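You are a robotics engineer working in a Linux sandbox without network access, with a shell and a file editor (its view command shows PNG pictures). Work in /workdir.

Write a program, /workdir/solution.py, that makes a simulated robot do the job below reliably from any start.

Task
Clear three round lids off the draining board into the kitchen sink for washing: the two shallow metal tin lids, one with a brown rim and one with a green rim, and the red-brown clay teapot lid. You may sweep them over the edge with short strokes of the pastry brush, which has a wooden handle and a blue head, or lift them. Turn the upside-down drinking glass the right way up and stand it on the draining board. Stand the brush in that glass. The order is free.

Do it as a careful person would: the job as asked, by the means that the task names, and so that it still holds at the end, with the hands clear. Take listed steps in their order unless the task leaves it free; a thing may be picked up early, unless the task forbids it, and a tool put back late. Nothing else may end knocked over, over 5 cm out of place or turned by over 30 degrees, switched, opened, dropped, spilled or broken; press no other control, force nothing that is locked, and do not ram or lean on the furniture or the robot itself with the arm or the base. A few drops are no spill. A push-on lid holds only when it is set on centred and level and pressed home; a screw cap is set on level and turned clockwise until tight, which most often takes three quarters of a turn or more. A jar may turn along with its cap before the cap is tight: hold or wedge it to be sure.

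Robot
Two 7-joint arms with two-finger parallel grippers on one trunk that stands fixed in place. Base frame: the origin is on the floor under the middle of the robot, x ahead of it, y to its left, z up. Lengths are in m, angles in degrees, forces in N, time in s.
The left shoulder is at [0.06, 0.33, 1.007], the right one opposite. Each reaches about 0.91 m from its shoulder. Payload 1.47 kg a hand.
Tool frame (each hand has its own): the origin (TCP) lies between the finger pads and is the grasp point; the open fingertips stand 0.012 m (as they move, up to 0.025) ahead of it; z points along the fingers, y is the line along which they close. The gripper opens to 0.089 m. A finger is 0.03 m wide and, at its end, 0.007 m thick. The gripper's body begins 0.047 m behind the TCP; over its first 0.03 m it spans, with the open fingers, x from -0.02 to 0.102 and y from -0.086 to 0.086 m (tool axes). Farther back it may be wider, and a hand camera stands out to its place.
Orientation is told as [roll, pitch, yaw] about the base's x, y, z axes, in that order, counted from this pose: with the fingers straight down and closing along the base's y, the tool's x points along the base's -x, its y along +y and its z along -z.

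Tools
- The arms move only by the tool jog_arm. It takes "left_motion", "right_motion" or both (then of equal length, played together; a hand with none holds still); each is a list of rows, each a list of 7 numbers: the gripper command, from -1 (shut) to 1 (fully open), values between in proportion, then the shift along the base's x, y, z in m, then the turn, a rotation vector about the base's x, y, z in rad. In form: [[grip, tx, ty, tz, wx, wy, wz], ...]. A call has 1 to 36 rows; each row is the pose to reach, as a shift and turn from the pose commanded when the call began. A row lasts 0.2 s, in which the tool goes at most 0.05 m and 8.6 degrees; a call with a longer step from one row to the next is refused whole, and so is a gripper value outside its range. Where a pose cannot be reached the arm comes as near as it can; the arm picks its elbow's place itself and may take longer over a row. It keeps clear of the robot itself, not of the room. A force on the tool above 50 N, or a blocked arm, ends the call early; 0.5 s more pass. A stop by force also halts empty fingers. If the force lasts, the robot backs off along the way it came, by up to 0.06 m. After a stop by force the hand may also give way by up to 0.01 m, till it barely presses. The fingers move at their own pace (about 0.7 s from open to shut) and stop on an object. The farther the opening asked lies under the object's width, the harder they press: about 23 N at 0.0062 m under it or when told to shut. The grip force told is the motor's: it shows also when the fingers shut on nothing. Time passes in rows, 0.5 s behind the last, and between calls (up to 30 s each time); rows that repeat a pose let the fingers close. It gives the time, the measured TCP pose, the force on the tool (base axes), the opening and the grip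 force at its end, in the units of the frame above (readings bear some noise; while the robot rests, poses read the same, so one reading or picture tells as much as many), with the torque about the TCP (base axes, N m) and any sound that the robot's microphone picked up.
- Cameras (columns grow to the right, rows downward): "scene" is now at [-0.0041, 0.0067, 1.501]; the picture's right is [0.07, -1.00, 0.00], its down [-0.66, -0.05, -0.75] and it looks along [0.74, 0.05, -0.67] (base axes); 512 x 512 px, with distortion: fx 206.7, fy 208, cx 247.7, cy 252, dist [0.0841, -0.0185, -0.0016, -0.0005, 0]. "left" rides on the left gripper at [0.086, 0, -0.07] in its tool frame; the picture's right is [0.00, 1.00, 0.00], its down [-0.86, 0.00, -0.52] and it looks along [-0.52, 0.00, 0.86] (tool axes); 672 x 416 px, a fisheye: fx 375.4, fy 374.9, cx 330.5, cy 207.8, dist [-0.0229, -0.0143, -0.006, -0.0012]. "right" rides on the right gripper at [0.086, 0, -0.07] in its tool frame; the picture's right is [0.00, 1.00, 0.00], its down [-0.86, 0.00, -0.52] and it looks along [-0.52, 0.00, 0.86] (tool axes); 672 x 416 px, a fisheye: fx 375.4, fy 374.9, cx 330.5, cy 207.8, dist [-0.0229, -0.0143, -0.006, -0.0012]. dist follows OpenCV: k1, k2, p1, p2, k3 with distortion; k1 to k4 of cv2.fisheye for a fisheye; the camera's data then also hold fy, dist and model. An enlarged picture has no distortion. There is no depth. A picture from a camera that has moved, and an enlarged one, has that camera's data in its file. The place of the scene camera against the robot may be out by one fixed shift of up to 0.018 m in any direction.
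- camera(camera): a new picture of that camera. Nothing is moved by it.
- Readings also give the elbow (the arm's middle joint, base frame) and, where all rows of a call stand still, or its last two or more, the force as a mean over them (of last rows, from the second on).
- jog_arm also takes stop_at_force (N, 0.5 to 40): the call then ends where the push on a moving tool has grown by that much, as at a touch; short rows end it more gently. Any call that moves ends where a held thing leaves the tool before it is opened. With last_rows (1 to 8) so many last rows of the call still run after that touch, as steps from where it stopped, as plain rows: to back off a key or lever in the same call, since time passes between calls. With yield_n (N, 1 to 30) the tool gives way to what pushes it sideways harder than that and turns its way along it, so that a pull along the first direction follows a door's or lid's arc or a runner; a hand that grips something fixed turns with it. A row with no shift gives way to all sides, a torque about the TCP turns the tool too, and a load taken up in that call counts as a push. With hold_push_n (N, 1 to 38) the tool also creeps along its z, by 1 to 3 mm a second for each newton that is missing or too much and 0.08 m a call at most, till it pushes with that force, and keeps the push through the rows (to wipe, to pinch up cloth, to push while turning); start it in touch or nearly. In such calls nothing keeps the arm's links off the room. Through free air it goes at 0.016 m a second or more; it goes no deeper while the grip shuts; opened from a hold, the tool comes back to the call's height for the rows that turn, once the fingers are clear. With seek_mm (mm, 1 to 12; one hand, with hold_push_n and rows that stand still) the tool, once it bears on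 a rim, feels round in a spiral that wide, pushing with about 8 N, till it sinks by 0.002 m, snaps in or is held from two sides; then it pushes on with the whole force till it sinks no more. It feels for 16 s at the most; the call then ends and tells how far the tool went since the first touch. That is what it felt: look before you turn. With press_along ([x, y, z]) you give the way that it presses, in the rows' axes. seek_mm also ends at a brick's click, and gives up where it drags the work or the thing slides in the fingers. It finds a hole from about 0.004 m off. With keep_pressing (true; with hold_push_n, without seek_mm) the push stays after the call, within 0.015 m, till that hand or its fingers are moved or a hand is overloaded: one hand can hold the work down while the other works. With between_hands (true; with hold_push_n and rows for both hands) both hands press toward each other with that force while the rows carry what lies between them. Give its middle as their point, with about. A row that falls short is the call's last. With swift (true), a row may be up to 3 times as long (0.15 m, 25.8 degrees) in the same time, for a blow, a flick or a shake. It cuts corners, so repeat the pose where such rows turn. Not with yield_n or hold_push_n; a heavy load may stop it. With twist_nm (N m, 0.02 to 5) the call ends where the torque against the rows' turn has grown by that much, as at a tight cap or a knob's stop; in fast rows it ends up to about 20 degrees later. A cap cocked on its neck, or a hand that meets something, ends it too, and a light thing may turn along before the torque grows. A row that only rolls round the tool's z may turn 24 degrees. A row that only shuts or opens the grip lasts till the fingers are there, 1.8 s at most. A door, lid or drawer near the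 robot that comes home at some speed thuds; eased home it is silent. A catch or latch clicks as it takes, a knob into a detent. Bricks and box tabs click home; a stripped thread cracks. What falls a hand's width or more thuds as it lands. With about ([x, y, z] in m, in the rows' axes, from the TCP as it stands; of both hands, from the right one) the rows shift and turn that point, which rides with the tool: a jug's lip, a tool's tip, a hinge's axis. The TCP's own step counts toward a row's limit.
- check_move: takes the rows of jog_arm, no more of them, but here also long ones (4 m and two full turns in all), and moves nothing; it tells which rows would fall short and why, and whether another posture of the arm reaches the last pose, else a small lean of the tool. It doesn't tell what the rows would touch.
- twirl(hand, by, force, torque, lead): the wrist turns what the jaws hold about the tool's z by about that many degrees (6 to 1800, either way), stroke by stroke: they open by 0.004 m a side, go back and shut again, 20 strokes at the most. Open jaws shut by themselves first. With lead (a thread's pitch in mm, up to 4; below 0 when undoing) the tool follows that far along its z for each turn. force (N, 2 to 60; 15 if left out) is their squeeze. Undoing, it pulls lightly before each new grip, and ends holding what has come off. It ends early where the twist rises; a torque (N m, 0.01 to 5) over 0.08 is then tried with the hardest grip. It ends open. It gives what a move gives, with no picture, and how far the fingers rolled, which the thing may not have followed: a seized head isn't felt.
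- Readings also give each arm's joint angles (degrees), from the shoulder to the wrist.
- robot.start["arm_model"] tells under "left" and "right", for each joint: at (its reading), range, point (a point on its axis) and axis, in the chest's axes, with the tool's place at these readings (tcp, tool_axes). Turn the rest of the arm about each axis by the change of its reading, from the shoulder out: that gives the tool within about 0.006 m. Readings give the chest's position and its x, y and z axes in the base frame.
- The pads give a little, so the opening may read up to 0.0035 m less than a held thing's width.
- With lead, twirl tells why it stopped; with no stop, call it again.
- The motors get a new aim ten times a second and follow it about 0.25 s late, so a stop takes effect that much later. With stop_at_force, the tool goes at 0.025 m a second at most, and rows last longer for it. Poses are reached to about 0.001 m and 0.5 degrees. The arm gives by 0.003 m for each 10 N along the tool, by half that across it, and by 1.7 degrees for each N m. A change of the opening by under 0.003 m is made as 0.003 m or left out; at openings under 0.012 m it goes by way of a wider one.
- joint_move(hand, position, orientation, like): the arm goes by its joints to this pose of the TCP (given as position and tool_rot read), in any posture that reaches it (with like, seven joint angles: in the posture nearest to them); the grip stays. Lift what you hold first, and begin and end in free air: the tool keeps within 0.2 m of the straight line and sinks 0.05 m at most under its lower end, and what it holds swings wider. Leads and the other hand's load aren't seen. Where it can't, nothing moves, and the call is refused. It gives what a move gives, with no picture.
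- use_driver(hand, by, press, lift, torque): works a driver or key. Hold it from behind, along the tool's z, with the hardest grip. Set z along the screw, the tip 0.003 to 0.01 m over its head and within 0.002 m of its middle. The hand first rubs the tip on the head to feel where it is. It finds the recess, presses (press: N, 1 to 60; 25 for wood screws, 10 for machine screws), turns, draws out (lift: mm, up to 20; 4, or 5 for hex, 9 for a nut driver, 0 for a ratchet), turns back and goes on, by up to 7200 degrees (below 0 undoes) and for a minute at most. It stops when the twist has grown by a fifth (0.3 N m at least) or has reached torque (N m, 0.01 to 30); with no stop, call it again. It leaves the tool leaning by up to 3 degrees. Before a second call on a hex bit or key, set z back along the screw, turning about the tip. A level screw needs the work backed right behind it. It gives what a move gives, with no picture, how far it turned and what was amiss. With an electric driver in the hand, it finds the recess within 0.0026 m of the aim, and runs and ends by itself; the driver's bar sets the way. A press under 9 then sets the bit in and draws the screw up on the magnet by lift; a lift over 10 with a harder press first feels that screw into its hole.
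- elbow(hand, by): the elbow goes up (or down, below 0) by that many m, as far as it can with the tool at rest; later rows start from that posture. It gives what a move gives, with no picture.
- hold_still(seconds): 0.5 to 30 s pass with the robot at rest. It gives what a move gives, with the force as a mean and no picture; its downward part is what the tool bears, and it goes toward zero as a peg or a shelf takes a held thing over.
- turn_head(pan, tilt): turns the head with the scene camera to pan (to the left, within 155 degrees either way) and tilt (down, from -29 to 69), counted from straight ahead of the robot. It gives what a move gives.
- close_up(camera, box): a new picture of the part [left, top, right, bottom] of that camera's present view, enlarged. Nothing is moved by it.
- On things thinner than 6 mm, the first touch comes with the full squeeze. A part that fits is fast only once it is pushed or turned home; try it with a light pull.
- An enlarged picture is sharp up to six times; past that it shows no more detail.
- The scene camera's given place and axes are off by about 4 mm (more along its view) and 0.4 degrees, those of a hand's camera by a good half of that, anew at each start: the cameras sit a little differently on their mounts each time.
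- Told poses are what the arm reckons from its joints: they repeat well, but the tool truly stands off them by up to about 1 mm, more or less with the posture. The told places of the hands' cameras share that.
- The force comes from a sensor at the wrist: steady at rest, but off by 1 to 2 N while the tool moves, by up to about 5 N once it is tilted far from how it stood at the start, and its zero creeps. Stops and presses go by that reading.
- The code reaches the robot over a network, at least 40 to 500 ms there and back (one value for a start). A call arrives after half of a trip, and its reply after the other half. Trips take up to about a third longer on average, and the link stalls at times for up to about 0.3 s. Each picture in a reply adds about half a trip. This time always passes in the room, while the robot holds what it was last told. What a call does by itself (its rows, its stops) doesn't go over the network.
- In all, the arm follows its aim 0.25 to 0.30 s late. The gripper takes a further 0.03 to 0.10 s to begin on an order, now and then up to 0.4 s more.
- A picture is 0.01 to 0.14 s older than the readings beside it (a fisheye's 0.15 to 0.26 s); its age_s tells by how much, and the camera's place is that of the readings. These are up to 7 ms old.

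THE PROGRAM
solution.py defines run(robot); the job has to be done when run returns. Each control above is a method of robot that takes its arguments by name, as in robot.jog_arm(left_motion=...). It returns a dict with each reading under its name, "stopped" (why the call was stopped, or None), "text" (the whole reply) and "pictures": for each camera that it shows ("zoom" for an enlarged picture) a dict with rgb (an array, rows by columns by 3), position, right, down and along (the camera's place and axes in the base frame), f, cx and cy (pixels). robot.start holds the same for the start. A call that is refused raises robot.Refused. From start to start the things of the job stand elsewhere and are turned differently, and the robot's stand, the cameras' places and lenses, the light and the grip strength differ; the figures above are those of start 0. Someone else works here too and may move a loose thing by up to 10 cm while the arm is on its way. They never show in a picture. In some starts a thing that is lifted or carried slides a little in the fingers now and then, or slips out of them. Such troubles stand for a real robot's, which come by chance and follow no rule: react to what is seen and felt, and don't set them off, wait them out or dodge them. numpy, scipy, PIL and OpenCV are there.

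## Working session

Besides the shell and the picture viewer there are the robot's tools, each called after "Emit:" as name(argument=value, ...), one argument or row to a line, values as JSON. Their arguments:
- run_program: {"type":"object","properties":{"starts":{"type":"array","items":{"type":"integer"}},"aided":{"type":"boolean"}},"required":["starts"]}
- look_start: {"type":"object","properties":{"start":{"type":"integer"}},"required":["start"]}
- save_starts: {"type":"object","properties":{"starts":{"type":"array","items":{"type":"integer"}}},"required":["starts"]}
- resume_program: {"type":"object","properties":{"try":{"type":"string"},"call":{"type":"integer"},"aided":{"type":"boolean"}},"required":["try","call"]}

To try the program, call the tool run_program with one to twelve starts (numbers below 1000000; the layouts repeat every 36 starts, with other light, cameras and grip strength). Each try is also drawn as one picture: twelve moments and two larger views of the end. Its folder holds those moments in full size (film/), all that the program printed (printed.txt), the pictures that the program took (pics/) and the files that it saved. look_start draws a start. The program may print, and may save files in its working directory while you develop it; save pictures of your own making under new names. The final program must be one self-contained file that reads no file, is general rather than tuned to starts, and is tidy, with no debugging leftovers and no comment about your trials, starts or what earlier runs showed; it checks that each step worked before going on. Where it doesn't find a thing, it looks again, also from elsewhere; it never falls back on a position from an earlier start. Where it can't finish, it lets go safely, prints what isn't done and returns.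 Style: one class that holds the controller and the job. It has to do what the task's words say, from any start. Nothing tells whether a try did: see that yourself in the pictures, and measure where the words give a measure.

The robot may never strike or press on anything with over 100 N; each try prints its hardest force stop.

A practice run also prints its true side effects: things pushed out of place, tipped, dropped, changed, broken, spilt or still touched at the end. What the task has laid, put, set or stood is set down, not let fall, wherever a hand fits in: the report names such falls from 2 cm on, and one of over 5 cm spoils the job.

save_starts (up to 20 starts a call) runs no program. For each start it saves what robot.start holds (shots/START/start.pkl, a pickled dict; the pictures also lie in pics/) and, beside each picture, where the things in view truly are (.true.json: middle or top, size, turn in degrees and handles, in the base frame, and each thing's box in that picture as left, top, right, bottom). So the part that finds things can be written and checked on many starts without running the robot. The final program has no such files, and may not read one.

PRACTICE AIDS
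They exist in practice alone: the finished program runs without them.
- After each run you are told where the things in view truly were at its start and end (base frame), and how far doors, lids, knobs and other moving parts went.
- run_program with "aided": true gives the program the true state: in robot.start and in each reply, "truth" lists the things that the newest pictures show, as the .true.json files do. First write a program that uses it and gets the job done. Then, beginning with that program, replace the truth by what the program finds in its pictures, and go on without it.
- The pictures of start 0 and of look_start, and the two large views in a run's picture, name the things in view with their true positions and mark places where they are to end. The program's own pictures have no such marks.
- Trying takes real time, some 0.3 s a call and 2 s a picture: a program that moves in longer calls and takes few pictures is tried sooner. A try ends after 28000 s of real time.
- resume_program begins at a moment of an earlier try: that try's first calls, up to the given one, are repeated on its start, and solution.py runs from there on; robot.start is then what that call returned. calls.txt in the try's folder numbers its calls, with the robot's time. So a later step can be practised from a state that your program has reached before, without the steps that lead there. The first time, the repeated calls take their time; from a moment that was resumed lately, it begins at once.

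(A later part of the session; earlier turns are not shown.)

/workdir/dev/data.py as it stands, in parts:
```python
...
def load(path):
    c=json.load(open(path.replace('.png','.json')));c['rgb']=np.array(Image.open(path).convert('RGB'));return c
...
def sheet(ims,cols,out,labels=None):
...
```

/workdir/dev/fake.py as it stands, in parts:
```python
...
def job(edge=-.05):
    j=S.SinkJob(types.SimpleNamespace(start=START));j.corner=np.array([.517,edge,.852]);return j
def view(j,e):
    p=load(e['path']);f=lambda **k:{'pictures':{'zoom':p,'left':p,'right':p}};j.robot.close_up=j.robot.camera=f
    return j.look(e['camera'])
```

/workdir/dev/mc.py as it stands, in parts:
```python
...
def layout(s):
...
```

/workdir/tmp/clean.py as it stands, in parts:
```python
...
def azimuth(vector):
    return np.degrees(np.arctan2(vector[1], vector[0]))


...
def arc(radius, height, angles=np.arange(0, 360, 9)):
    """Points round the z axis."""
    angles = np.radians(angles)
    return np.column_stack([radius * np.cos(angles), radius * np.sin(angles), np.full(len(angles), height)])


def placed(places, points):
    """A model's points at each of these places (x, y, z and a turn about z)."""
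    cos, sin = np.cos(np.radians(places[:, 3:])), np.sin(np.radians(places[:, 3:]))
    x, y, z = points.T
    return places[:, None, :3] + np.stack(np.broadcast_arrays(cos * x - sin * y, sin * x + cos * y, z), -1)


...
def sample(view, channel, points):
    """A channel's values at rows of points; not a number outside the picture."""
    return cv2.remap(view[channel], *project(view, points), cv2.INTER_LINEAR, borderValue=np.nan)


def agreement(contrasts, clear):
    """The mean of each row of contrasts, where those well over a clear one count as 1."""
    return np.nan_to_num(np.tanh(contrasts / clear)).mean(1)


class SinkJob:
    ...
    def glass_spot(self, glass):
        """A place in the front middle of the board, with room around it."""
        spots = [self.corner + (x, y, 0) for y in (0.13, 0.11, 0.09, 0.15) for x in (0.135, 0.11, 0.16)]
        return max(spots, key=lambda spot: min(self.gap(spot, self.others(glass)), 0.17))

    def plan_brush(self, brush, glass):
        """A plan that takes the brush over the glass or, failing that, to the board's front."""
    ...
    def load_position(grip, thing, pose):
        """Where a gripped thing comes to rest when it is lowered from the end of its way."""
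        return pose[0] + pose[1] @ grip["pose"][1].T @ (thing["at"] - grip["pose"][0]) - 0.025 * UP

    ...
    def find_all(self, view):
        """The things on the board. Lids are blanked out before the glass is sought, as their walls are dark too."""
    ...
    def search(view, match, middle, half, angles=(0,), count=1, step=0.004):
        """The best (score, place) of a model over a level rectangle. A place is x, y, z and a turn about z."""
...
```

```bash
cd /workdir && cat src/e_see.py src/z_run.py; cat build.sh
```

```text
    # ---------------------------------------------------------------- looking

    def look(self, camera):
        """A new picture, with the logarithms of its brightness, redness and blueness."""
        if camera == "scene":
            view = self.robot.close_up(camera="scene", box=self.scene_box)["pictures"]["zoom"]
            view["position"] = view["position"] + self.scene_error
        else:
            view = self.robot.camera(camera=camera)["pictures"][camera]
        logs = np.log(cv2.GaussianBlur(view["rgb"].astype(np.float32), (0, 0), 0.7) + 8)
        red, green, blue = np.moveaxis(logs, -1, 0)
        return dict(view, position=np.array(view["position"]), close=camera != "scene",
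                    light=logs.mean(-1), red=red - green, blue=blue - red)

    def look_from_above(self, hand, target):
        """Take a hand's camera over a point for one picture. Give None if it can't get there."""
        for lean, distance in ((40, 0.33), (55, 0.33), (70, 0.36)):
            axes = pointing(self.bearing(hand, target), lean)
            pose = target - axes @ (CAMERA_PLACE + distance * CAMERA_AXIS), axes
            grip = {"pose": pose, "view": pose}
            if self.reach(hand, grip, {"kind": "glass", "at": target}) is not None:
                self.set_opening(hand, FULL_OPENING)
                for pose in grip["approach"]:
                    self.glide(hand, pose)
                view = self.look(hand)
                self.park(hand)
                return view
        return None

    def measure_board(self):
        """Search the counter ahead for the draining board's corner, turning the head if need be."""
        for pan in (8, -5, 20):
            self.robot.turn_head(pan=pan, tilt=42)
            whole = self.robot.camera(camera="scene")["pictures"]["scene"]
            corner = np.array([0.52, -0.05, COUNTER_HEIGHT])
            for margin in (0.15, 0.03):
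                span = itertools.product((-margin, BOARD_DEPTH), (-margin - 0.04, BOARD_WIDTH + margin), (0, 0.16))
                pixels = np.array(project(whole, corner + np.array(list(span))))
                middle, half = (pixels.max(1) + pixels.min(1)) / 2, np.ptp(pixels, axis=1).max() / 2
                box = np.clip([*(middle - half), *(middle + half)], 0, len(whole["rgb"]))
                self.scene_box = [round(side) for side in box.tolist()]
                view = self.look("scene")
                score, place = self.search(view, self.match_board, corner, (margin, margin), step=margin / 50)[0]
                corner = place[:3]
            if score > 0.3:
                self.corner = corner + RIB_HEIGHT * UP
                return
        raise RuntimeError("the draining board is not seen")

    def calibrate(self):
        """Find how far the scene camera is off, from things that a hand's camera sees as well."""
        scene = self.look("scene")
        self.things = self.find_all(scene)
        rays, differences = [], []
        for hand, target in (("left", (0.14, 0.17, 0)), ("right", (0.14, 0.12, 0))):
            view = self.look_from_above(hand, self.corner + target)
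            for thing in self.seen("tin", "teapot") if view else []:
                found = self.find_near(thing["kind"], view, thing["at"], 0.04)
                if found:
                    rays.append((thing["at"] - scene["position"]) / (scene["position"][2] - thing["at"][2]))
                    differences += list((found["at"] - thing["at"])[:2])
            if len(rays) >= 3:
                break
        rows = [row for x, y, _ in rays for row in ((1, 0, x), (0, 1, y))] + [(0, 0, 0.25)]
        self.scene_error = np.linalg.lstsq(np.array(rows), np.array(differences + [0]), rcond=None)[0]
        ray = (self.corner - scene["position"]) / (scene["position"][2] - self.corner[2])
        self.corner = self.corner + self.scene_error + self.scene_error[2] * ray

    def survey(self):
        """See what is on the board. What the scene camera misses, the hands' cameras look for."""
        self.things = self.find_all(self.look("scene"))
        if {"tin", "teapot"} & set(self.missing()):
            floor = self.corner + (SINK_LEDGE + SINK_LENGTH / 2, -SINK_WIDTH / 2, -SINK_DEPTH)
            view = self.look_from_above("right", floor - 0.02 * AHEAD)
            half = SINK_LENGTH / 2 - 0.03, SINK_WIDTH / 2 - 0.03
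            if view:
                self.add_missing(self.in_sink, self.find("tin", view, floor, half))
                self.add_missing(self.in_sink, self.find("teapot", view, floor, half))
        for hand, target in (("left", (0.26, 0.28, 0)), ("left", (0.1, 0.28, 0)), ("right", (0.18, 0.08, 0))):
            view = self.missing() and self.look_from_above(hand, self.corner + target)
            if view:
                self.add_missing(self.things, self.find_all(view))

    def add_missing(self, known, found):
        """Add those of the found things that were missing to a list of known ones."""
        for thing in found:
            alike = [other for other in known if other["kind"] == thing["kind"]]
            if thing["kind"] in self.missing() and self.gap(thing["at"], alike) > 0:
                known.append(thing)

    def missing(self):
        kinds = [thing["kind"] for thing in self.things + self.in_sink]
        return [kind for kind, count in COUNTS.items() for _ in range(count - kinds.count(kind))]

    def find_all(self, view):
        """The things on the board. Lids are blanked out before the glass is sought, as their walls are dark too."""
        middle, half = self.corner + (0.24, BOARD_WIDTH / 2, 0), np.array([0.215, BOARD_WIDTH / 2 + 0.01])
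        things = [lid for kind in ("teapot", "tin") for lid in self.find(kind, view, middle, half)]
        for lid in things:
            rim = np.vstack([lid["at"] + arc(TIN_RADIUS + 0.003, height) for height in (0, TIN_HEIGHT)])
            cv2.fillConvexPoly(view["light"], cv2.convexHull(np.int32(project(view, rim)).T), np.nan)
        for glass in self.find("glass", view, middle, half - (0, 0.02)):
            things.append(glass)
            if is_upright(glass) and self.match_standing(view, glass) > 0.45:
                return things + [{"kind": "brush", "at": glass["at"], "axis": UP}]
        return things + self.find("brush", view, middle, half + 0.06)

    def find_again(self, hand, thing):
        """A thing as the hand over it sees it or, failing that, as the scene camera does."""
        found = self.find_near(thing["kind"], self.look(hand), thing["at"], 0.12)
        if found is None:
            self.park(hand)
            found = self.find_near(thing["kind"], self.look("scene"), thing["at"], 0.03)
        if found is None or is_upright(found):
            raise RuntimeError(f"the {NAMES[thing['kind']]} is no longer where it was")
        return found

    def find_near(self, kind, view, point, radius):
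        """The thing of this kind that is nearest to a point, or None."""
        things = self.find(kind, view, point, (radius, radius))
        things = [thing for thing in things if np.linalg.norm(thing["at"] - point) < radius]
        return min(things, key=lambda thing: np.linalg.norm(thing["at"] - point), default=None)

    def find(self, kind, view, middle, half):
        """The things of one kind that rest on a level rectangle, given by its middle and half its sides."""
        def places(model, least, **grid):
            return [place for score, place in self.search(view, model, middle, half, **grid) if score > least]

        if kind == "brush":
            heads = self.search(view, self.match_head, middle, np.add(half, 0.08), count=2, step=0.006)
            fits = [self.search(view, self.match_brush, head, (0.05, 0.05), range(0, 360, 4))[0] for _, head in heads]
            score, place = max(fits, key=lambda fit: fit[0])
            brush = {"kind": kind, "at": place[:3] - COLLAR * heading(place[3]), "axis": heading(place[3])}
            return [brush] if score > (0.5 if view["close"] else 0.43) else []
        if kind == "tin":
            found = places(self.match_tin, 0.37 if view["close"] else 0.55, count=COUNTS[kind])
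        elif kind == "teapot":
            found = places(self.match_teapot, 0.5 if view["close"] else 0.43)
        elif view["close"]:
            found = places(self.match_base, 0.56, angles=range(0, FACET_ANGLE, 9), step=0.002)
        else:
            for place in places(self.match_upright, 0.72):
                return [{"kind": kind, "at": place[:3], "axis": UP}]
            found = places(self.match_inverted, 0.52)
        if kind == "glass":
            return [{"kind": kind, "at": place[:3], "axis": -UP, "narrow": place[3]} for place in found]
        return [{"kind": kind, "at": place[:3]} for place in found]

    def tip_in_hand(self, view, hand, grip_point, tip):
        """The brush's tip in the tool's frame. If the head is in plain view, a slide in the pads is allowed for."""
        position, axes = self.pose(hand)
        head = tip - HEAD_LENGTH / 2 * unit(tip - grip_point)
        offsets = np.linspace(-0.06, 0.06, 61)
        points = head + np.array(list(itertools.product(offsets, [0], offsets)))
        blue = sample(view, "blue", position + points[None] @ axes.T)[0]
        blue = np.nan_to_num(blue - np.nanmedian(blue))
        if np.count_nonzero(blue > 0.5) < 40 or abs(unit(position - view["position"]) @ axes[:, 1]) < 0.4:
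            return tip
        head = points[blue > 0.5].mean(0)
        return head + HEAD_LENGTH / 2 * unit(head - grip_point)

    @staticmethod
    def search(view, match, middle, half, angles=(0,), count=1, step=0.004):
        """The best (score, place) of a model over a level rectangle. A place is x, y, z and a turn about z."""
        xs, ys = (np.arange(middle[k] - half[k], middle[k] + half[k], step) for k in (0, 1))
        grid = np.array(np.meshgrid(xs, ys, [middle[2]], angles)).reshape(4, -1).T
        scores = np.concatenate([match(view, part) for part in np.array_split(grid, len(grid) // 8000 + 1)])
        spans = np.array([step, step, 0, np.ptp(angles[:2])])
        around = np.unique(spans * np.array(list(itertools.product(range(-2, 3), repeat=4))), axis=0)
        fits = []
        for _ in range(count):
            best = grid[scores.argmax()]
            scores[np.linalg.norm(grid[:, :2] - best[:2], axis=1) < 0.05] = -1
            for share in (0.5, 0.25, 0.12):
                finer = match(view, best + share * around)
                best = best + share * around[finer.argmax()]
            fits.append((finer.max(), best))
        return fits

    # ---------------------------------------------------------------- how things look
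    # Each model scores places from -1 to 1 by the contrasts that it expects along its outline.

    @staticmethod
    def match_board(view, places):
        """The board's free side, its dark front edge and its joint with the sink."""
        def light(x, y, z=0):
            return sample(view, "light", placed(places, np.column_stack(np.broadcast_arrays(x, y, z))))
        xs, ys = np.linspace(0.03, 0.3, 12), np.linspace(0.02, 0.4, 16)
        joint = np.array([0.01, 0.025, 0.04, 0.055, 0.45, 0.47])
        return (agreement(light(xs, BOARD_WIDTH - 0.01) - light(xs, BOARD_WIDTH + 0.02), 0.6)
                + agreement(np.minimum(light(0.008, ys), light(0, ys, -0.025)) - light(0, ys, -0.012), 0.6)
                + agreement(np.minimum(light(joint, -0.004), light(joint, 0.004)) - light(joint, 0), 0.4)) / 3

    @staticmethod
    def match_tin(view, places):
        """A round wall that is darker than what shows on both sides of it."""
        wall = placed(places, arc(TIN_RADIUS - 0.0013, TIN_HEIGHT / 2))
        outward = (wall - places[:, None, :3]) * (1, 1, 0) / TIN_RADIUS
        rise = np.sign(np.sum(outward * (view["position"] - wall), -1, keepdims=True)) * TIN_HEIGHT / 2 * UP
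        outside = sample(view, "light", wall + 0.005 * outward - rise)
        inside = sample(view, "light", wall - 0.005 * outward + np.maximum(rise, TIN_FLOOR - TIN_HEIGHT / 2))
        return agreement(np.minimum(outside, inside) - sample(view, "light", wall), 0.15)

    @staticmethod
    def match_teapot(view, places):
        """A red disc."""
        def red(radius, height):
            return sample(view, "red", placed(places, arc(radius, height)))
        inside = np.minimum(red(TEAPOT_RADIUS - 0.0025, 0.006), red(0.022, 0.012))
        return agreement(inside - red(TEAPOT_RADIUS + 0.0025, 0.005), 0.3)

    @staticmethod
    def match_head(view, places):
        """A blue spot."""
        def blue(radius):
            return sample(view, "blue", placed(places, arc(radius, BRUSH_HEIGHT / 2, np.arange(0, 360, 45))))
        return agreement(blue(0.007) - blue(0.045), 0.8)

    @staticmethod
    def match_brush(view, places):
        """The yellowish handle, the blue head and the step between them, counted from the collar."""
        def blue(along, aside):
            points = [(x - COLLAR, side * y, 0.007) for x, y in np.broadcast(along, aside) for side in (-1, 1)]
            return sample(view, "blue", placed(places, np.array(points)))
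        handle, head = np.linspace(-0.088, 0.035, 10), (0.051, 0.056, 0.07, 0.085, 0.097)
        edge = np.interp(handle, (-0.01, 0.045), (HANDLE_WIDTH / 2, 0.0125))
        return (agreement(blue(handle, edge + 0.002) - blue(handle, edge - 0.002), 0.25)
                + agreement(blue(head, HEAD_WIDTH / 2 - 0.003) - blue(head, HEAD_WIDTH / 2 + 0.003), 0.5)
                + agreement(blue(0.052, (0.002, 0.007)) - blue(0.04, (0.002, 0.007)), 0.8)) / 3

    @staticmethod
    def match_inverted(view, places):
        """From afar, the near side of the thick base is a dark band."""
        def light(radius, height):
            return sample(view, "light", near_side(view, places, radius, height, 60))
        around = np.minimum(light(GLASS_BASE - 0.006, GLASS_HEIGHT), light(GLASS_BASE - 0.001, GLASS_HEIGHT - 0.016))
        return agreement(around - light(GLASS_BASE - 0.003, GLASS_HEIGHT - 0.005), 0.7)

    @staticmethod
    def match_upright(view, places):
        """From afar, the near wall is dark from the mouth to halfway down."""
        def light(radius, height, width):
            return sample(view, "light", near_side(view, places, radius, height, width))
        return (agreement(light(0.031, GLASS_HEIGHT, 60) - light(0.037, GLASS_HEIGHT - 0.004, 60), 0.4)
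                + agreement(light(0.032, 0.033, 40) - light(0.035, 0.061, 40), 0.7)) / 2

    @staticmethod
    def match_base(view, places):
        """From close by, the upturned base is a ten-sided outline with a dark band on its near side."""
        angles = np.arange(4.5, 360, 9)
        corners = np.cos(np.radians(FACET_ANGLE / 2)) / np.cos(np.radians(angles % FACET_ANGLE - FACET_ANGLE / 2))

        def outline(wider, lower=0):
            return placed(places, arc((GLASS_BASE + wider) * corners, GLASS_HEIGHT - lower, angles))
        outside, edge, inside, band, below = (sample(view, "light", outline(*offset)) for offset in (
            (0.002,), (0,), (-0.002,), (0.0005, 0.0045), (0.001, 0.015)))
        outward, toward = outline(0) - places[:, None, :3], view["position"] - outline(0)
        near = np.sum(outward[..., :2] * toward[..., :2], -1) > 0.1 * GLASS_BASE * toward[..., 2]
        shading = np.where(near, (np.minimum(inside, below) - band) / 2, np.maximum(outside, edge) - inside)
        return (agreement(np.maximum(abs(outside - edge), abs(inside - edge)), 0.2) + agreement(shading, 0.4)) / 2

    @staticmethod
    def match_standing(view, glass):
        """The best score of a brush that stands head down in this glass, however it leans."""
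        aside = unit(np.cross(glass["at"] - view["position"], UP))
        best = 0
        for lean, bearing, offset in itertools.product(range(0, 31, 3), range(0, 360, 10), (0, 0.012, 0.024)):
            axis = np.cos(np.radians(lean)) * UP + np.sin(np.radians(lean)) * heading(bearing)
            foot = glass["at"] + GLASS_FLOOR * UP - offset * heading(bearing)
            line = foot + np.linspace(0, 0.19, 20)[:, None] * axis
            blue = sample(view, "blue", line + np.array([0, -0.02, 0.02])[:, None, None] * aside)
            head = agreement(blue[:1, 2:6] - blue[:1, -4:], 0.6)
            handle = agreement(np.minimum(blue[1:2, 11:], blue[2:, 11:]) - blue[:1, 11:], 0.25)
            best = max(best, min(head[0], handle[0]))
        return best
def run(robot):
    SinkJob(robot).run()
#!/bin/sh
cd /workdir
case "$1" in
 truth) cat src/a_head.py src/b_job.py src/c_plan.py src/d_move.py src/e_truth.py src/y_trace.py src/z_run.py > solution.py;;
 dev) cat src/a_head.py src/b_job.py src/c_plan.py src/d_move.py src/e_see.py src/x_log.py src/y_trace.py src/z_run.py > solution.py;;
 final) cat src/a_head.py src/b_job.py src/c_plan.py src/d_move.py src/e_see.py src/z_run.py > solution.py;;
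esac
```

```bash
cd /workdir && ls keep/raw_020_33/pics | grep png | tr '\n' ' '; echo; ls keep/raw_020_34/pics | grep png | tr '\n' ' '; echo; ls runs | tail -30; cat dev/fake.py dev/data.py dev/mc.py
```

```text
000_left.png 000_right.png 000_scene.png 005_scene.png 006_zoom.png 007_zoom.png 008_zoom.png 010_left.png 013_zoom.png 017_right.png 032_right.png 037_zoom.png 040_right.png 055_right.png 060_zoom.png 064_right.png 080_right.png 085_zoom.png 088_left.png 117_zoom.png 121_left.png 135_zoom.png 149_zoom.png 151_left.png 165_zoom.png 179_zoom.png 181_left.png 194_zoom.png 207_zoom.png 210_left.png 223_zoom.png 236_zoom.png 238_left.png 251_zoom.png 264_zoom.png 266_left.png 279_zoom.png 292_zoom.png 294_left.png 307_zoom.png 320_zoom.png 322_left.png 335_zoom.png 348_zoom.png 350_left.png 363_zoom.png 375_zoom.png 378_left.png 390_zoom.png 403_zoom.png 405_left.png 418_zoom.png 430_zoom.png 432_left.png 445_zoom.png 
000_left.png 000_right.png 000_scene.png 005_scene.png 006_zoom.png 007_zoom.png 008_zoom.png 010_left.png 013_zoom.png 017_right.png 032_zoom.png 036_right.png 043_left.png 049_right.png 064_right.png 069_zoom.png 073_right.png 081_left.png 086_left.png 104_zoom.png 107_right.png 115_left.png 120_right.png 133_right.png 138_zoom.png 141_right.png 148_left.png 151_zoom.png 153_right.png 160_left.png 162_zoom.png 165_right.png 171_left.png 173_zoom.png 176_right.png 183_left.png 185_zoom.png 187_right.png 194_left.png 196_zoom.png 198_right.png 205_left.png 209_left.png 233_zoom.png 236_right.png 242_left.png 245_left.png 249_right.png 251_zoom.png 253_right.png 260_left.png 263_left.png 266_right.png 268_zoom.png 271_right.png 277_left.png 280_left.png 284_right.png 286_zoom.png 288_right.png 295_left.png 298_left.png 301_right.png 303_zoom.png 306_right.png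 312_left.png 315_left.png 319_right.png 321_zoom.png 323_right.png 329_left.png 333_left.png 336_right.png 338_zoom.png 340_right.png 347_left.png 350_left.png 353_right.png 358_left.png 370_zoom.png 383_zoom.png 385_right.png 392_left.png 396_left.png 399_right.png 403_left.png 416_zoom.png 428_zoom.png 430_right.png 438_left.png 441_left.png 444_right.png 448_left.png 461_zoom.png 474_zoom.png 476_right.png 483_left.png 486_left.png 489_right.png 493_left.png 506_zoom.png 519_zoom.png 521_right.png 528_left.png 531_left.png 534_right.png 538_left.png 551_zoom.png 563_zoom.png 565_right.png 572_left.png 576_left.png 579_right.png 583_left.png 595_zoom.png 
016_start55
016_start56
016_start93
017_start55
018_start72
018_start73
018_start74
018_start75
018_start76
018_start79
018_start80
018_start82
018_start83
018_start91
018_start94
018_start95
019_start113
019_start151
020_start24
020_start25
020_start26
020_start27
020_start28
020_start29
020_start30
020_start31
020_start32
020_start33
020_start34
020_start35
import sys,types,pickle;sys.path[:0]=['/workdir/dev','/workdir/tmp']
import subprocess;subprocess.run('cd /workdir && cat src/a_head.py src/b_job.py src/c_plan.py src/d_move.py src/e_see.py src/z_run.py > tmp/clean.py',shell=True)
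import clean as S, numpy as np
from data import *
np.set_printoptions(precision=4,suppress=True,linewidth=160)
START=pickle.load(open('/workdir/shots/0/start.pkl','rb'))
def job(edge=-.05):
    j=S.SinkJob(types.SimpleNamespace(start=START));j.corner=np.array([.517,edge,.852]);return j
def view(j,e):
    p=load(e['path']);f=lambda **k:{'pictures':{'zoom':p,'left':p,'right':p}};j.robot.close_up=j.robot.camera=f
    return j.look(e['camera'])
import json,glob,os,numpy as np
from PIL import Image
KIND={"coffee bean tin lid": "tin", "ground coffee tin lid": "tin", "teapot lid": "teapot", "pastry brush": "brush", "drinking glass": "glass"}
def load(path):
    c=json.load(open(path.replace('.png','.json')));c['rgb']=np.array(Image.open(path).convert('RGB'));return c
def entries(pattern='keep/*'):
    out=[]
    for d in sorted(glob.glob('/workdir/'+pattern)):
        if not os.path.exists(d+'/log.json'): continue
        L=json.load(open(d+'/log.json'));P=[p for p in sorted(glob.glob(d+'/pics/*.png') or glob.glob(d+'/shots/*.png')) if not os.path.basename(p).startswith('000_')]
        if os.path.basename(d)>='010': P=[p for p in P if not p.endswith('_scene.png')]
        if len(L)!=len(P): print('mismatch',d,len(L),len(P));continue
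        sink=[t for e in L for t in e['truth'] if t['name']=='kitchen sink']
        for i,(e,p) in enumerate(zip(L,P)):
            e.update(path=p,run=os.path.basename(d),i=i,edge=sink[0]['centre'][1]+.27 if sink else None);out.append(e)
    return out
def true(e,name):
    return next((t for t in e['truth'] if t['name']==name),None)
def sheet(ims,cols,out,labels=None):
    from PIL import ImageDraw
    W=max(m.shape[1] for m in ims);H=max(m.shape[0] for m in ims)
    o=Image.new('RGB',(W*cols,H*((len(ims)+cols-1)//cols)))
    for i,m in enumerate(ims):
        m=Image.fromarray(np.ascontiguousarray(m).astype(np.uint8)).convert('RGB')
        if labels: ImageDraw.Draw(m).text((2,2),str(labels[i]),fill=(255,255,0))
        o.paste(m,((i%cols)*W,(i//cols)*H))
    o.save(out)
import os;os.environ['OMP_NUM_THREADS']='1';os.environ['OPENBLAS_NUM_THREADS']='1'
from fake import *
import json,time,copy,multiprocessing as mp
from scipy.spatial.transform import Rotation
def layout(s):
    T={t['name']:t for c in ('scene','left','right') for t in json.load(open(f'/workdir/shots/{s}/pics/000_{c}.true.json'))['things']}
    j=job(T['kitchen sink']['centre'][1]+.27)
    for h in S.HANDS:
        p,R=j.park_pose(h);q=j.inverse(h,(p,R),np.radians([-20,-20,0,110,0,80,-20]),steps=40)
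        j.readings.update({h+'_position':p,h+'_tool_rot':Rotation.from_matrix(R@S.FINGERS_DOWN).as_euler('xyz',degrees=True),h+'_joint angles':np.degrees(q)})
    for n,k in KIND.items():
        t=T[n];th={'kind':k,'at':np.array([*t['centre'][:2],.852])}
        if k=='brush': th['axis']=S.heading(t['yaw'])
        if k=='glass': th['axis']=-S.UP;th['narrow']=0
        j.things.append(th)
    return j
def play(s,which,ang,dist):
    j=layout(s);target=j.things[which];done=False;log=[];fails=0
    for _ in range(30):
        steps=j.open_steps(fails<6)
        if not steps: return 'ok',log
        if fails>=12: return 'FAIL',log
        st=steps[fails//2%len(steps)];th=st.args[0]
        if th is target and not done:
            done=True;th['at']=th['at']+dist*S.heading(ang)
            for p in j.posts(th):
                d=p[:2]-j.corner[:2]
                if not(p[3]*.5<d[0]<S.BOARD_DEPTH-p[3] and p[3]*.5<d[1]<S.BOARD_WIDTH) or j.gap(p[:3],[t for t in j.things if t is not th])<p[3]: return 'skip',log
        try:
            if th['kind'] in('tin','teapot'):
                h,g,w,f=j.plan_lid(th);th['at']=j.load_position(g,th,w[-1])
                if f=='sink': j.things=[t for t in j.things if t is not th];j.in_sink.append(th)
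            elif th['kind']=='glass':
                h,g,w,f=j.plan_glass(th);j.things=[t for t in j.things if t is not th];th.update(at=j.glass_spot(th),axis=S.UP);j.things.append(th)
            else:
                h,g,w,f=j.plan_brush(th,st.args[1])
                if f=='glass': th.update(axis=S.UP,at=st.args[1]['at'])
                elif f=='pull': d=(w[0][0]-g['pose'][0])*(1,1,0);th['at']=th['at']+d-.015*S.unit(d)
                else: th['axis']=w[-1][1]@g['pose'][1].T@th['axis'];th['at']=j.load_position(g,th,w[-1])
            log.append(th['kind'][:2]+h[0]+f[0]);fails=0
        except RuntimeError as e:
            log.append(f"{th['kind']}@{(th['at']-j.corner)[:2].round(2)}"+(f"{S.azimuth(th['axis']):.0f}" if th['kind']=='brush' else '')+f' e{j.corner[1]:.2f}');fails+=2
    return 'LOOP',log
def one(a):
    t=time.time();r=play(*a);return a,r,time.time()-t
if __name__=='__main__':
    rng=np.random.default_rng(int(sys.argv[1]));starts=[s for s in os.listdir('/workdir/shots') if s.isdigit()]
    args=[(int(rng.choice(starts)),int(rng.choice(eval(sys.argv[3]))),int(rng.integers(360)),round(rng.uniform(.05,.1),3)) for _ in range(int(sys.argv[2]))]
    from collections import Counter;C=Counter()
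    with mp.Pool() as P:
        for a,(r,log),t in P.imap_unordered(one,args):
            C[r]+=1
            if r in('FAIL','LOOP') or t>40 or (r=='ok' and any(l.endswith('p') for l in log)): print(a,r,list(dict.fromkeys(log)),'%.0fs'%t,flush=True)
    print(C)
```

View /workdir/keep/raw_020_33/pics/135_zoom.png

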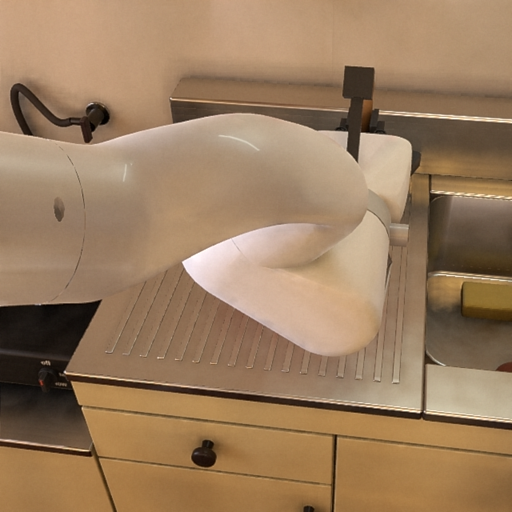

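View /workdir/keep/raw_020_34/pics/370_zoom.png

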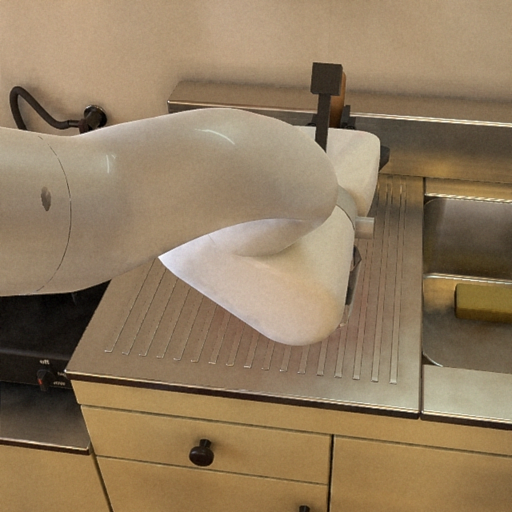

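Emit:
save_starts(
  starts=[24,25,26,27,28,29,30,31,32,33,34,35],
)

```text
shots/24: start.pkl, pics/000_scene.true.json, pics/000_right.true.json, pics/000_left.true.json
shots/25: start.pkl, pics/000_scene.true.json, pics/000_right.true.json, pics/000_left.true.json
shots/26: start.pkl, pics/000_scene.true.json, pics/000_right.true.json, pics/000_left.true.json
shots/27: start.pkl, pics/000_scene.true.json, pics/000_right.true.json, pics/000_left.true.json
shots/28: start.pkl, pics/000_scene.true.json, pics/000_right.true.json, pics/000_left.true.json
shots/29: start.pkl, pics/000_scene.true.json, pics/000_right.true.json, pics/000_left.true.json
shots/30: start.pkl, pics/000_scene.true.json, pics/000_right.true.json, pics/000_left.true.json
shots/31: start.pkl, pics/000_scene.true.json, pics/000_right.true.json, pics/000_left.true.json
shots/32: start.pkl, pics/000_scene.true.json, pics/000_right.true.json, pics/000_left.true.json
shots/33: start.pkl, pics/000_scene.true.json, pics/000_right.true.json, pics/000_left.true.json
shots/34: start.pkl, pics/000_scene.true.json, pics/000_right.true.json, pics/000_left.true.json
shots/35: start.pkl, pics/000_scene.true.json, pics/000_right.true.json, pics/000_left.true.json
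```

```bash
cd /workdir && cat runs/020_start33/printed.txt | head -30; echo; cat runs/020_start34/printed.txt | head -50; sed -n 118,150p keep/raw_020_33/calls.txt | cut -c1-200
```

```text
A step went wrong: the upright glass is not seen under the brush.
A step went wrong: the upright glass is not seen under the brush.
A step went wrong: the upright glass is not seen under the brush.
A step went wrong: the upright glass is not seen under the brush.
A step went wrong: the upright glass is not seen under the brush.
A step went wrong: the upright glass is not seen under the brush.
A step went wrong: the upright glass is not seen under the brush.
A step went wrong: the upright glass is not seen under the brush.
A step went wrong: the upright glass is not seen under the brush.
A step went wrong: the upright glass is not seen under the brush.
A step went wrong: the upright glass is not seen under the brush.
A step went wrong: the upright glass is not seen under the brush.
Not done: the brush is not in the glass.

A step went wrong: the right hand no longer holds the tin lid.
A step went wrong: the teapot lid is not seen in the sink.
A step went wrong: there is no free way to take the tin lid.
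A step went wrong: there is no free way to take the tin lid.
A step went wrong: there is no free way to take the tin lid.
A step went wrong: there is no free way to take the tin lid.
A step went wrong: there is no free way to take the tin lid.
A step went wrong: there is no free way to take the tin lid.
A step went wrong: there is no free way to take the tin lid.
A step went wrong: there is no free way to take the tin lid.
A step went wrong: there is no free way to take the tin lid.
A step went wrong: there is no free way to take the tin lid.
A step went wrong: there is no free way to take the tin lid.
A step went wrong: the upright glass is not seen under the brush.
A step went wrong: the upright glass is not seen under the brush.
A step went wrong: the upright glass is not seen under the brush.
A step went wrong: the upright glass is not seen under the brush.
A step went wrong: the upright glass is not seen under the brush.
A step went wrong: the upright glass is not seen under the brush.
Not done: a tin lid is still on the board; the brush is not in the glass.
118 261.1 s joint_move
119 261.3 s close_up
120 268.4 s jog_arm
121 268.6 s camera
122 270.0 s jog_arm
123 271.4 s jog_arm
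124 274.5 s jog_arm
125 275.4 s jog_arm
126 276.9 s jog_arm
127 278.3 s jog_arm
128 279.8 s jog_arm
129 287.7 s jog_arm
130 290.4 s jog_arm
131 292.0 s jog_arm
132 293.1 s jog_arm
133 293.3 s close_up
134 294.3 s jog_arm
135 295.6 s jog_arm
136 297.2 s jog_arm
137 305.2 s jog_arm
138 307.9 s jog_arm
139 309.4 s jog_arm
140 313.8 s jog_arm
141 315.3 s jog_arm
142 317.0 s jog_arm
143 318.3 s jog_arm
144 322.4 s joint_move
145 322.6 s close_up
146 329.5 s jog_arm
147 329.7 s camera
148 331.1 s jog_arm
149 332.4 s jog_arm
150 335.6 s jog_arm
```

```bash
cd /workdir/dev && cat > bear.py <<'E'
from mc import *
def go(s):
    j=layout(s);g=[t for t in j.things if t['kind']=='glass'][0];b=[t for t in j.things if t['kind']=='brush'][0]
    j.things=[b];g.update(at=j.glass_spot(g),axis=S.UP);j.things.append(g)
    out=[f"{s} e{j.corner[1]:.2f} b{(b['at']-j.corner)[:2].round(2)} {S.azimuth(b['axis']):.0f}:"]
    for _ in range(4):
        h,gr,w,f=j.plan_brush(b,g)
        if f=='glass':
            out.append(f"glass lean{gr['lean']} bearing {S.azimuth(w[-1][1][:,2]):.0f}");break
        b['axis']=w[-1][1]@gr['pose'][1].T@b['axis'];b['at']=j.load_position(gr,b,w[-1]);out.append(f+h[0])
    return ' '.join(out)
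if __name__=='__main__':
    with mp.Pool() as P: print('\n'.join(P.map(go,range(36))))
E
nproc; time python bear.py
```

```text
2
0 e-0.10 b[0.09 0.38] 158: glass lean0 bearing -70
1 e-0.05 b[0.2  0.29] -68: glass lean0 bearing -70
2 e-0.05 b[0.09 0.35] -179: glass lean0 bearing -70
3 e-0.05 b[0.26 0.38] -164: boardl glass lean0 bearing -70
4 e-0.05 b[0.09 0.37] 177: glass lean0 bearing -70
5 e0.00 b[0.09 0.33] 6: glass lean28 bearing -70
6 e-0.05 b[0.14 0.25] 81: boardl glass lean0 bearing -70
7 e0.00 b[0.09 0.36] 171: glass lean0 bearing -70
8 e-0.05 b[0.21 0.27] 77: boardl glass lean0 bearing -70
9 e-0.05 b[0.12 0.34] -1: boardl glass lean0 bearing -70
10 e-0.05 b[0.08 0.38] -168: glass lean0 bearing -70
11 e-0.05 b[0.18 0.24] 127: boardl glass lean0 bearing -70
12 e-0.05 b[0.08 0.29] -178: glass lean0 bearing -70
13 e-0.05 b[0.28 0.36] 14: glass lean15 bearing -70
14 e0.00 b[0.15 0.39] 166: glass lean0 bearing -70
15 e-0.05 b[0.19 0.3 ] -105: boardl glass lean0 bearing -70
16 e-0.05 b[0.22 0.37] 28: glass lean0 bearing -70
17 e-0.05 b[0.33 0.36] 176: boardl glass lean0 bearing -70
18 e-0.05 b[0.1  0.34] -168: glass lean0 bearing -70
19 e0.00 b[0.22 0.25] 81: boardl glass lean0 bearing -70
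20 e-0.05 b[0.08 0.4 ] 171: glass lean0 bearing -70
21 e0.00 b[0.24 0.38] 29: glass lean0 bearing -50
22 e-0.10 b[0.27 0.41] -178: boardl glass lean0 bearing -70
23 e-0.05 b[0.12 0.4 ] -166: glass lean0 bearing -70
24 e0.00 b[0.34 0.39] 178: boardl glass lean0 bearing -70
25 e-0.05 b[0.33 0.38] 178: boardl glass lean0 bearing -70
26 e-0.05 b[0.18 0.23] 99: boardl glass lean0 bearing -70
27 e-0.10 b[0.22 0.38] -164: boardl glass lean0 bearing -70
28 e-0.05 b[0.08 0.4 ] 173: glass lean0 bearing -70
29 e-0.10 b[0.21 0.37] 169: boardl glass lean0 bearing -70
30 e-0.05 b[0.21 0.34] -96: boardl glass lean0 bearing -70
31 e-0.05 b[0.13 0.38] -176: glass lean0 bearing -70
32 e-0.05 b[0.26 0.36] 179: boardl glass lean0 bearing -70
33 e-0.05 b[0.1  0.34] -38: glass lean0 bearing 0
34 e-0.05 b[0.25 0.39] -18: glass lean0 bearing 0
35 e-0.05 b[0.22 0.29] -97: boardl glass lean0 bearing -70
real	0m2.186s
user	0m2.948s
sys	0m0.142s
```

```bash
cd /workdir/dev && python -c "
from data import *
d='/workdir/keep/raw_020_34/pics/'
names=['013_zoom','017_right','032_zoom','036_right','043_left','064_right','073_right','081_left','115_left']
sheet([load(d+n+'.png')['rgb'] for n in names],3,'/workdir/tmp/s34.png',names)
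"; sed -n 12,45p ../keep/raw_020_34/calls.txt | cut -c1-160; ls ../runs/020_start34
```

```text
12 17.5 s jog_arm
13 21.8 s jog_arm
14 22.0 s camera
15 23.1 s jog_arm
16 24.4 s jog_arm
17 27.6 s jog_arm
18 28.4 s jog_arm
19 30.0 s jog_arm
20 31.3 s jog_arm
21 36.6 s jog_arm
22 38.1 s jog_arm
23 39.4 s jog_arm
24 40.7 s jog_arm
25 42.9 s joint_move
26 43.1 s close_up
27 45.4 s jog_arm
28 48.7 s jog_arm
29 48.9 s camera
30 50.3 s jog_arm
31 51.4 s jog_arm
32 52.8 s jog_arm
33 55.0 s joint_move
34 58.4 s jog_arm
35 58.6 s camera
36 60.8 s joint_move
37 65.1 s jog_arm
38 70.2 s jog_arm
39 70.3 s camera
40 71.6 s jog_arm
41 72.9 s jog_arm
42 76.2 s jog_arm
43 77.1 s jog_arm
44 78.8 s jog_arm
45 80.1 s jog_arm
calls.txt
film
film.png
pics
printed.txt
solution.py
```

View /workdir/tmp/s34.png

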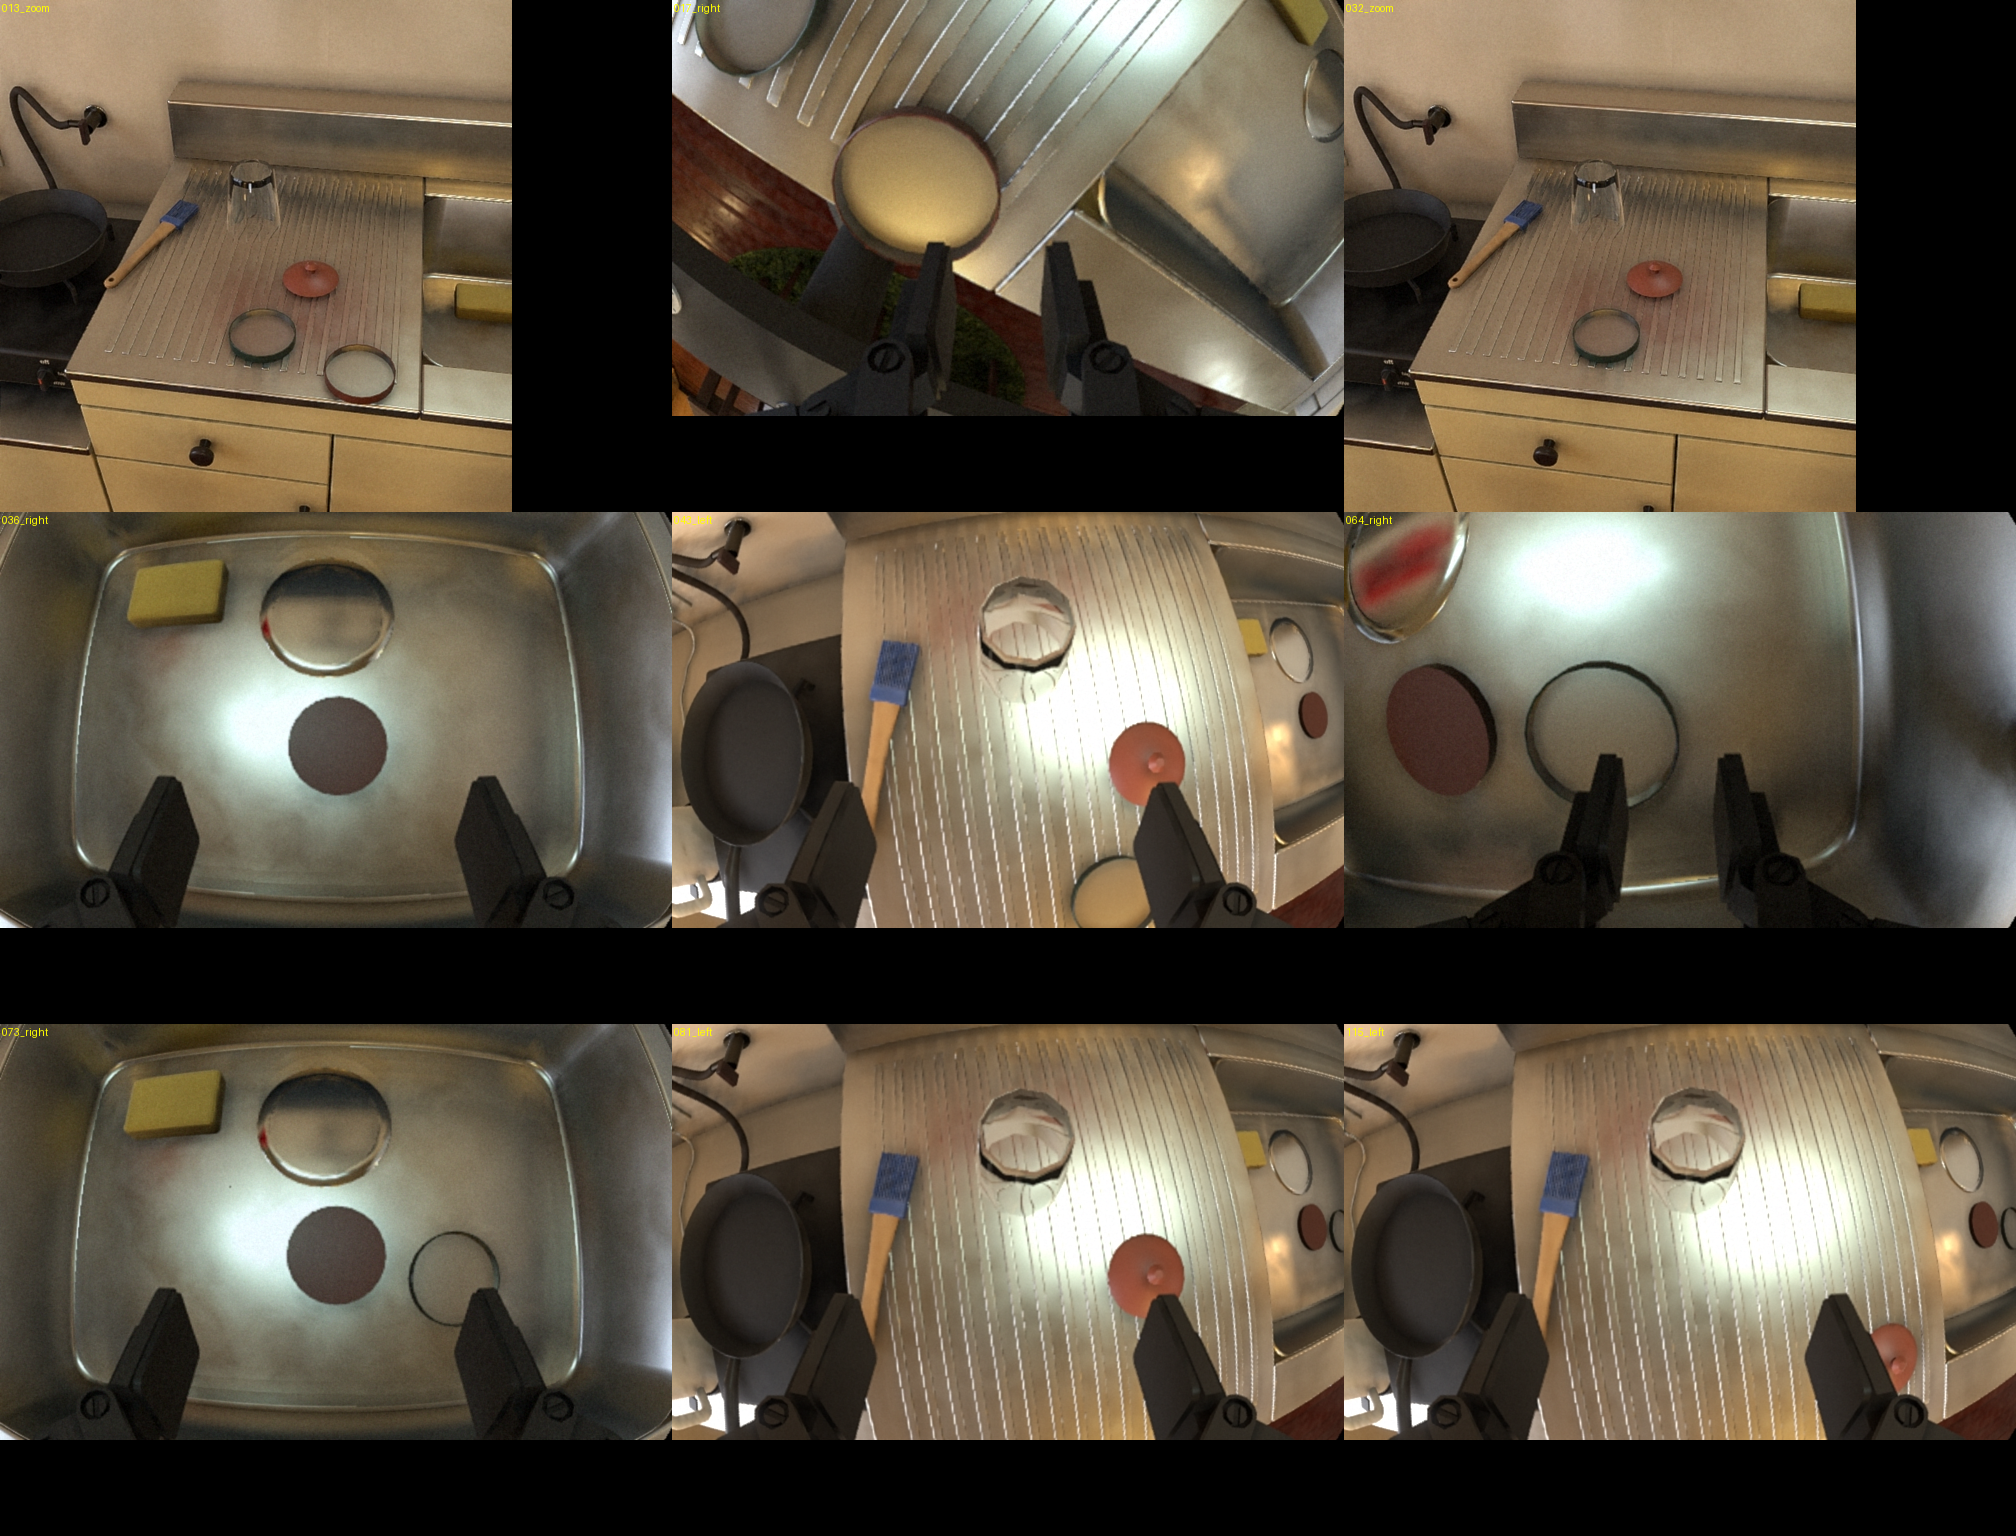

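```bash
cd /workdir/dev && cat > flip.py <<'E'
from fake import *
j=job(-.05)
def match_flipped(view,places):
    def light(r,h): return S.sample(view,'light',S.placed(places,S.arc(r,h)))
    inside=np.maximum(light(S.TIN_RADIUS-.002,S.TIN_HEIGHT),light(.025,S.TIN_HEIGHT))
    return S.agreement(light(S.TIN_RADIUS+.005,S.TIN_HEIGHT/2)-inside,.2)
if __name__=='__main__':
  d='/workdir/keep/raw_020_34/pics/'
  for n in ['043_left','081_left','115_left','148_left','242_left','245_left']:
    v=view(j,dict(path=d+n+'.png',camera='left'))
    mid,half=j.corner+(.24,S.BOARD_WIDTH/2,0),(.215,.223)
    print(n,[(round(float(s),2),p[:2].round(3)) for s,p in j.search(v,j.match_tin,mid,half,count=2)],[(t['kind'],t['at'][:2]) for t in j.find_all(v)])
  for n in ['036_right','073_right','107_right','141_right','153_right']:
    v=view(j,dict(path=d+n+'.png',camera='right'))
    floor=j.corner+(S.SINK_LEDGE+S.SINK_LENGTH/2,-S.SINK_WIDTH/2,-S.SINK_DEPTH);half=S.SINK_LENGTH/2-.03,S.SINK_WIDTH/2-.03
    for m in (j.match_tin,match_flipped,j.match_teapot):
        print(n,m.__name__,[(round(float(s),2),p[:2].round(3)) for s,p in j.search(v,m,floor,half,count=3)])
E
python flip.py; ls ../keep | tr '\n' ' '
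```

```text
043_left [(0.55, array([0.864, 0.195])), (0.36, array([0.603, 0.15 ]))] [('teapot', array([0.7215, 0.1035])), ('tin', array([0.864 , 0.1955])), ('brush', array([0.7679, 0.3437]))]
081_left [(0.57, array([0.864, 0.195])), (0.09, array([0.545, 0.052]))] [('teapot', array([0.721 , 0.1035])), ('tin', array([0.864 , 0.1955])), ('brush', array([0.768 , 0.3432]))]
115_left [(0.57, array([0.864, 0.195])), (0.08, array([0.658, 0.041]))] [('tin', array([0.8635, 0.1955])), ('brush', array([0.7688, 0.3427]))]
148_left [(0.61, array([0.863, 0.195])), (0.09, array([0.546, 0.02 ]))] [('tin', array([0.8635, 0.1955])), ('brush', array([0.7677, 0.3434]))]
242_left [(0.1, array([0.549, 0.017])), (0.08, array([0.596, 0.115]))] [('brush', array([0.7689, 0.3429]))]
245_left [(0.12, array([0.818, 0.269])), (0.1, array([0.673, 0.044]))] [('brush', array([0.7687, 0.3421]))]
036_right match_tin [(0.07, array([ 0.882, -0.412])), (0.18, array([ 0.892, -0.175])), (0.1, array([ 0.869, -0.3  ]))]
036_right match_flipped [(1.0, array([ 0.734, -0.329])), (0.42, array([ 0.659, -0.187])), (0.38, array([ 0.656, -0.476]))]
036_right match_teapot [(0.32, array([ 0.732, -0.333])), (0.11, array([ 0.847, -0.294])), (0.1, array([ 0.912, -0.538]))]
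073_right match_tin [(0.76, array([ 0.713, -0.435])), (0.15, array([ 0.894, -0.175])), (0.11, array([ 0.865, -0.299]))]
073_right match_flipped [(1.0, array([ 0.734, -0.329])), (0.42, array([ 0.647, -0.165])), (0.38, array([ 0.65 , -0.476]))]
073_right match_teapot [(0.33, array([ 0.733, -0.334])), (0.1, array([ 0.846, -0.311])), (0.1, array([ 0.715, -0.437]))]
107_right match_tin [(0.78, array([ 0.713, -0.436])), (0.07, array([ 0.631, -0.428])), (0.1, array([ 0.864, -0.297]))]
107_right match_flipped [(1.0, array([ 0.734, -0.329])), (0.45, array([ 0.66 , -0.189])), (0.38, array([ 0.643, -0.479]))]
107_right match_teapot [(0.31, array([ 0.73 , -0.332])), (0.1, array([ 0.915, -0.536])), (0.11, array([ 0.847, -0.294]))]
141_right match_tin [(0.76, array([ 0.713, -0.435])), (0.14, array([ 0.869, -0.334])), (0.14, array([ 0.893, -0.175]))]
141_right match_flipped [(0.97, array([ 0.731, -0.327])), (0.41, array([ 0.663, -0.192])), (0.35, array([ 0.651, -0.476]))]
141_right match_teapot [(0.87, array([ 0.725, -0.323])), (0.1, array([ 0.914, -0.537])), (0.09, array([ 0.837, -0.332]))]
153_right match_tin [(0.74, array([ 0.713, -0.434])), (0.12, array([ 0.864, -0.296])), (0.07, array([ 0.924, -0.084]))]
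153_right match_flipped [(0.95, array([ 0.731, -0.326])), (0.44, array([ 0.659, -0.189])), (0.34, array([ 0.659, -0.476]))]
153_right match_teapot [(0.87, array([ 0.724, -0.322])), (0.11, array([ 0.712, -0.437])), (0.09, array([ 0.834, -0.326]))]
015_start41 015_start42 015_start43 015_start45 015_start47 016_start41 016_start42 016_start48 016_start49 016_start50 016_start51 016_start52 016_start53 016_start54 016_start55 016_start56 016_start93 017_start55 018_start72 018_start73 018_start74 018_start75 018_start76 018_start79 018_start80 018_start82 018_start83 018_start91 018_start94 018_start95 raw_020_24 raw_020_33 raw_020_34 
```

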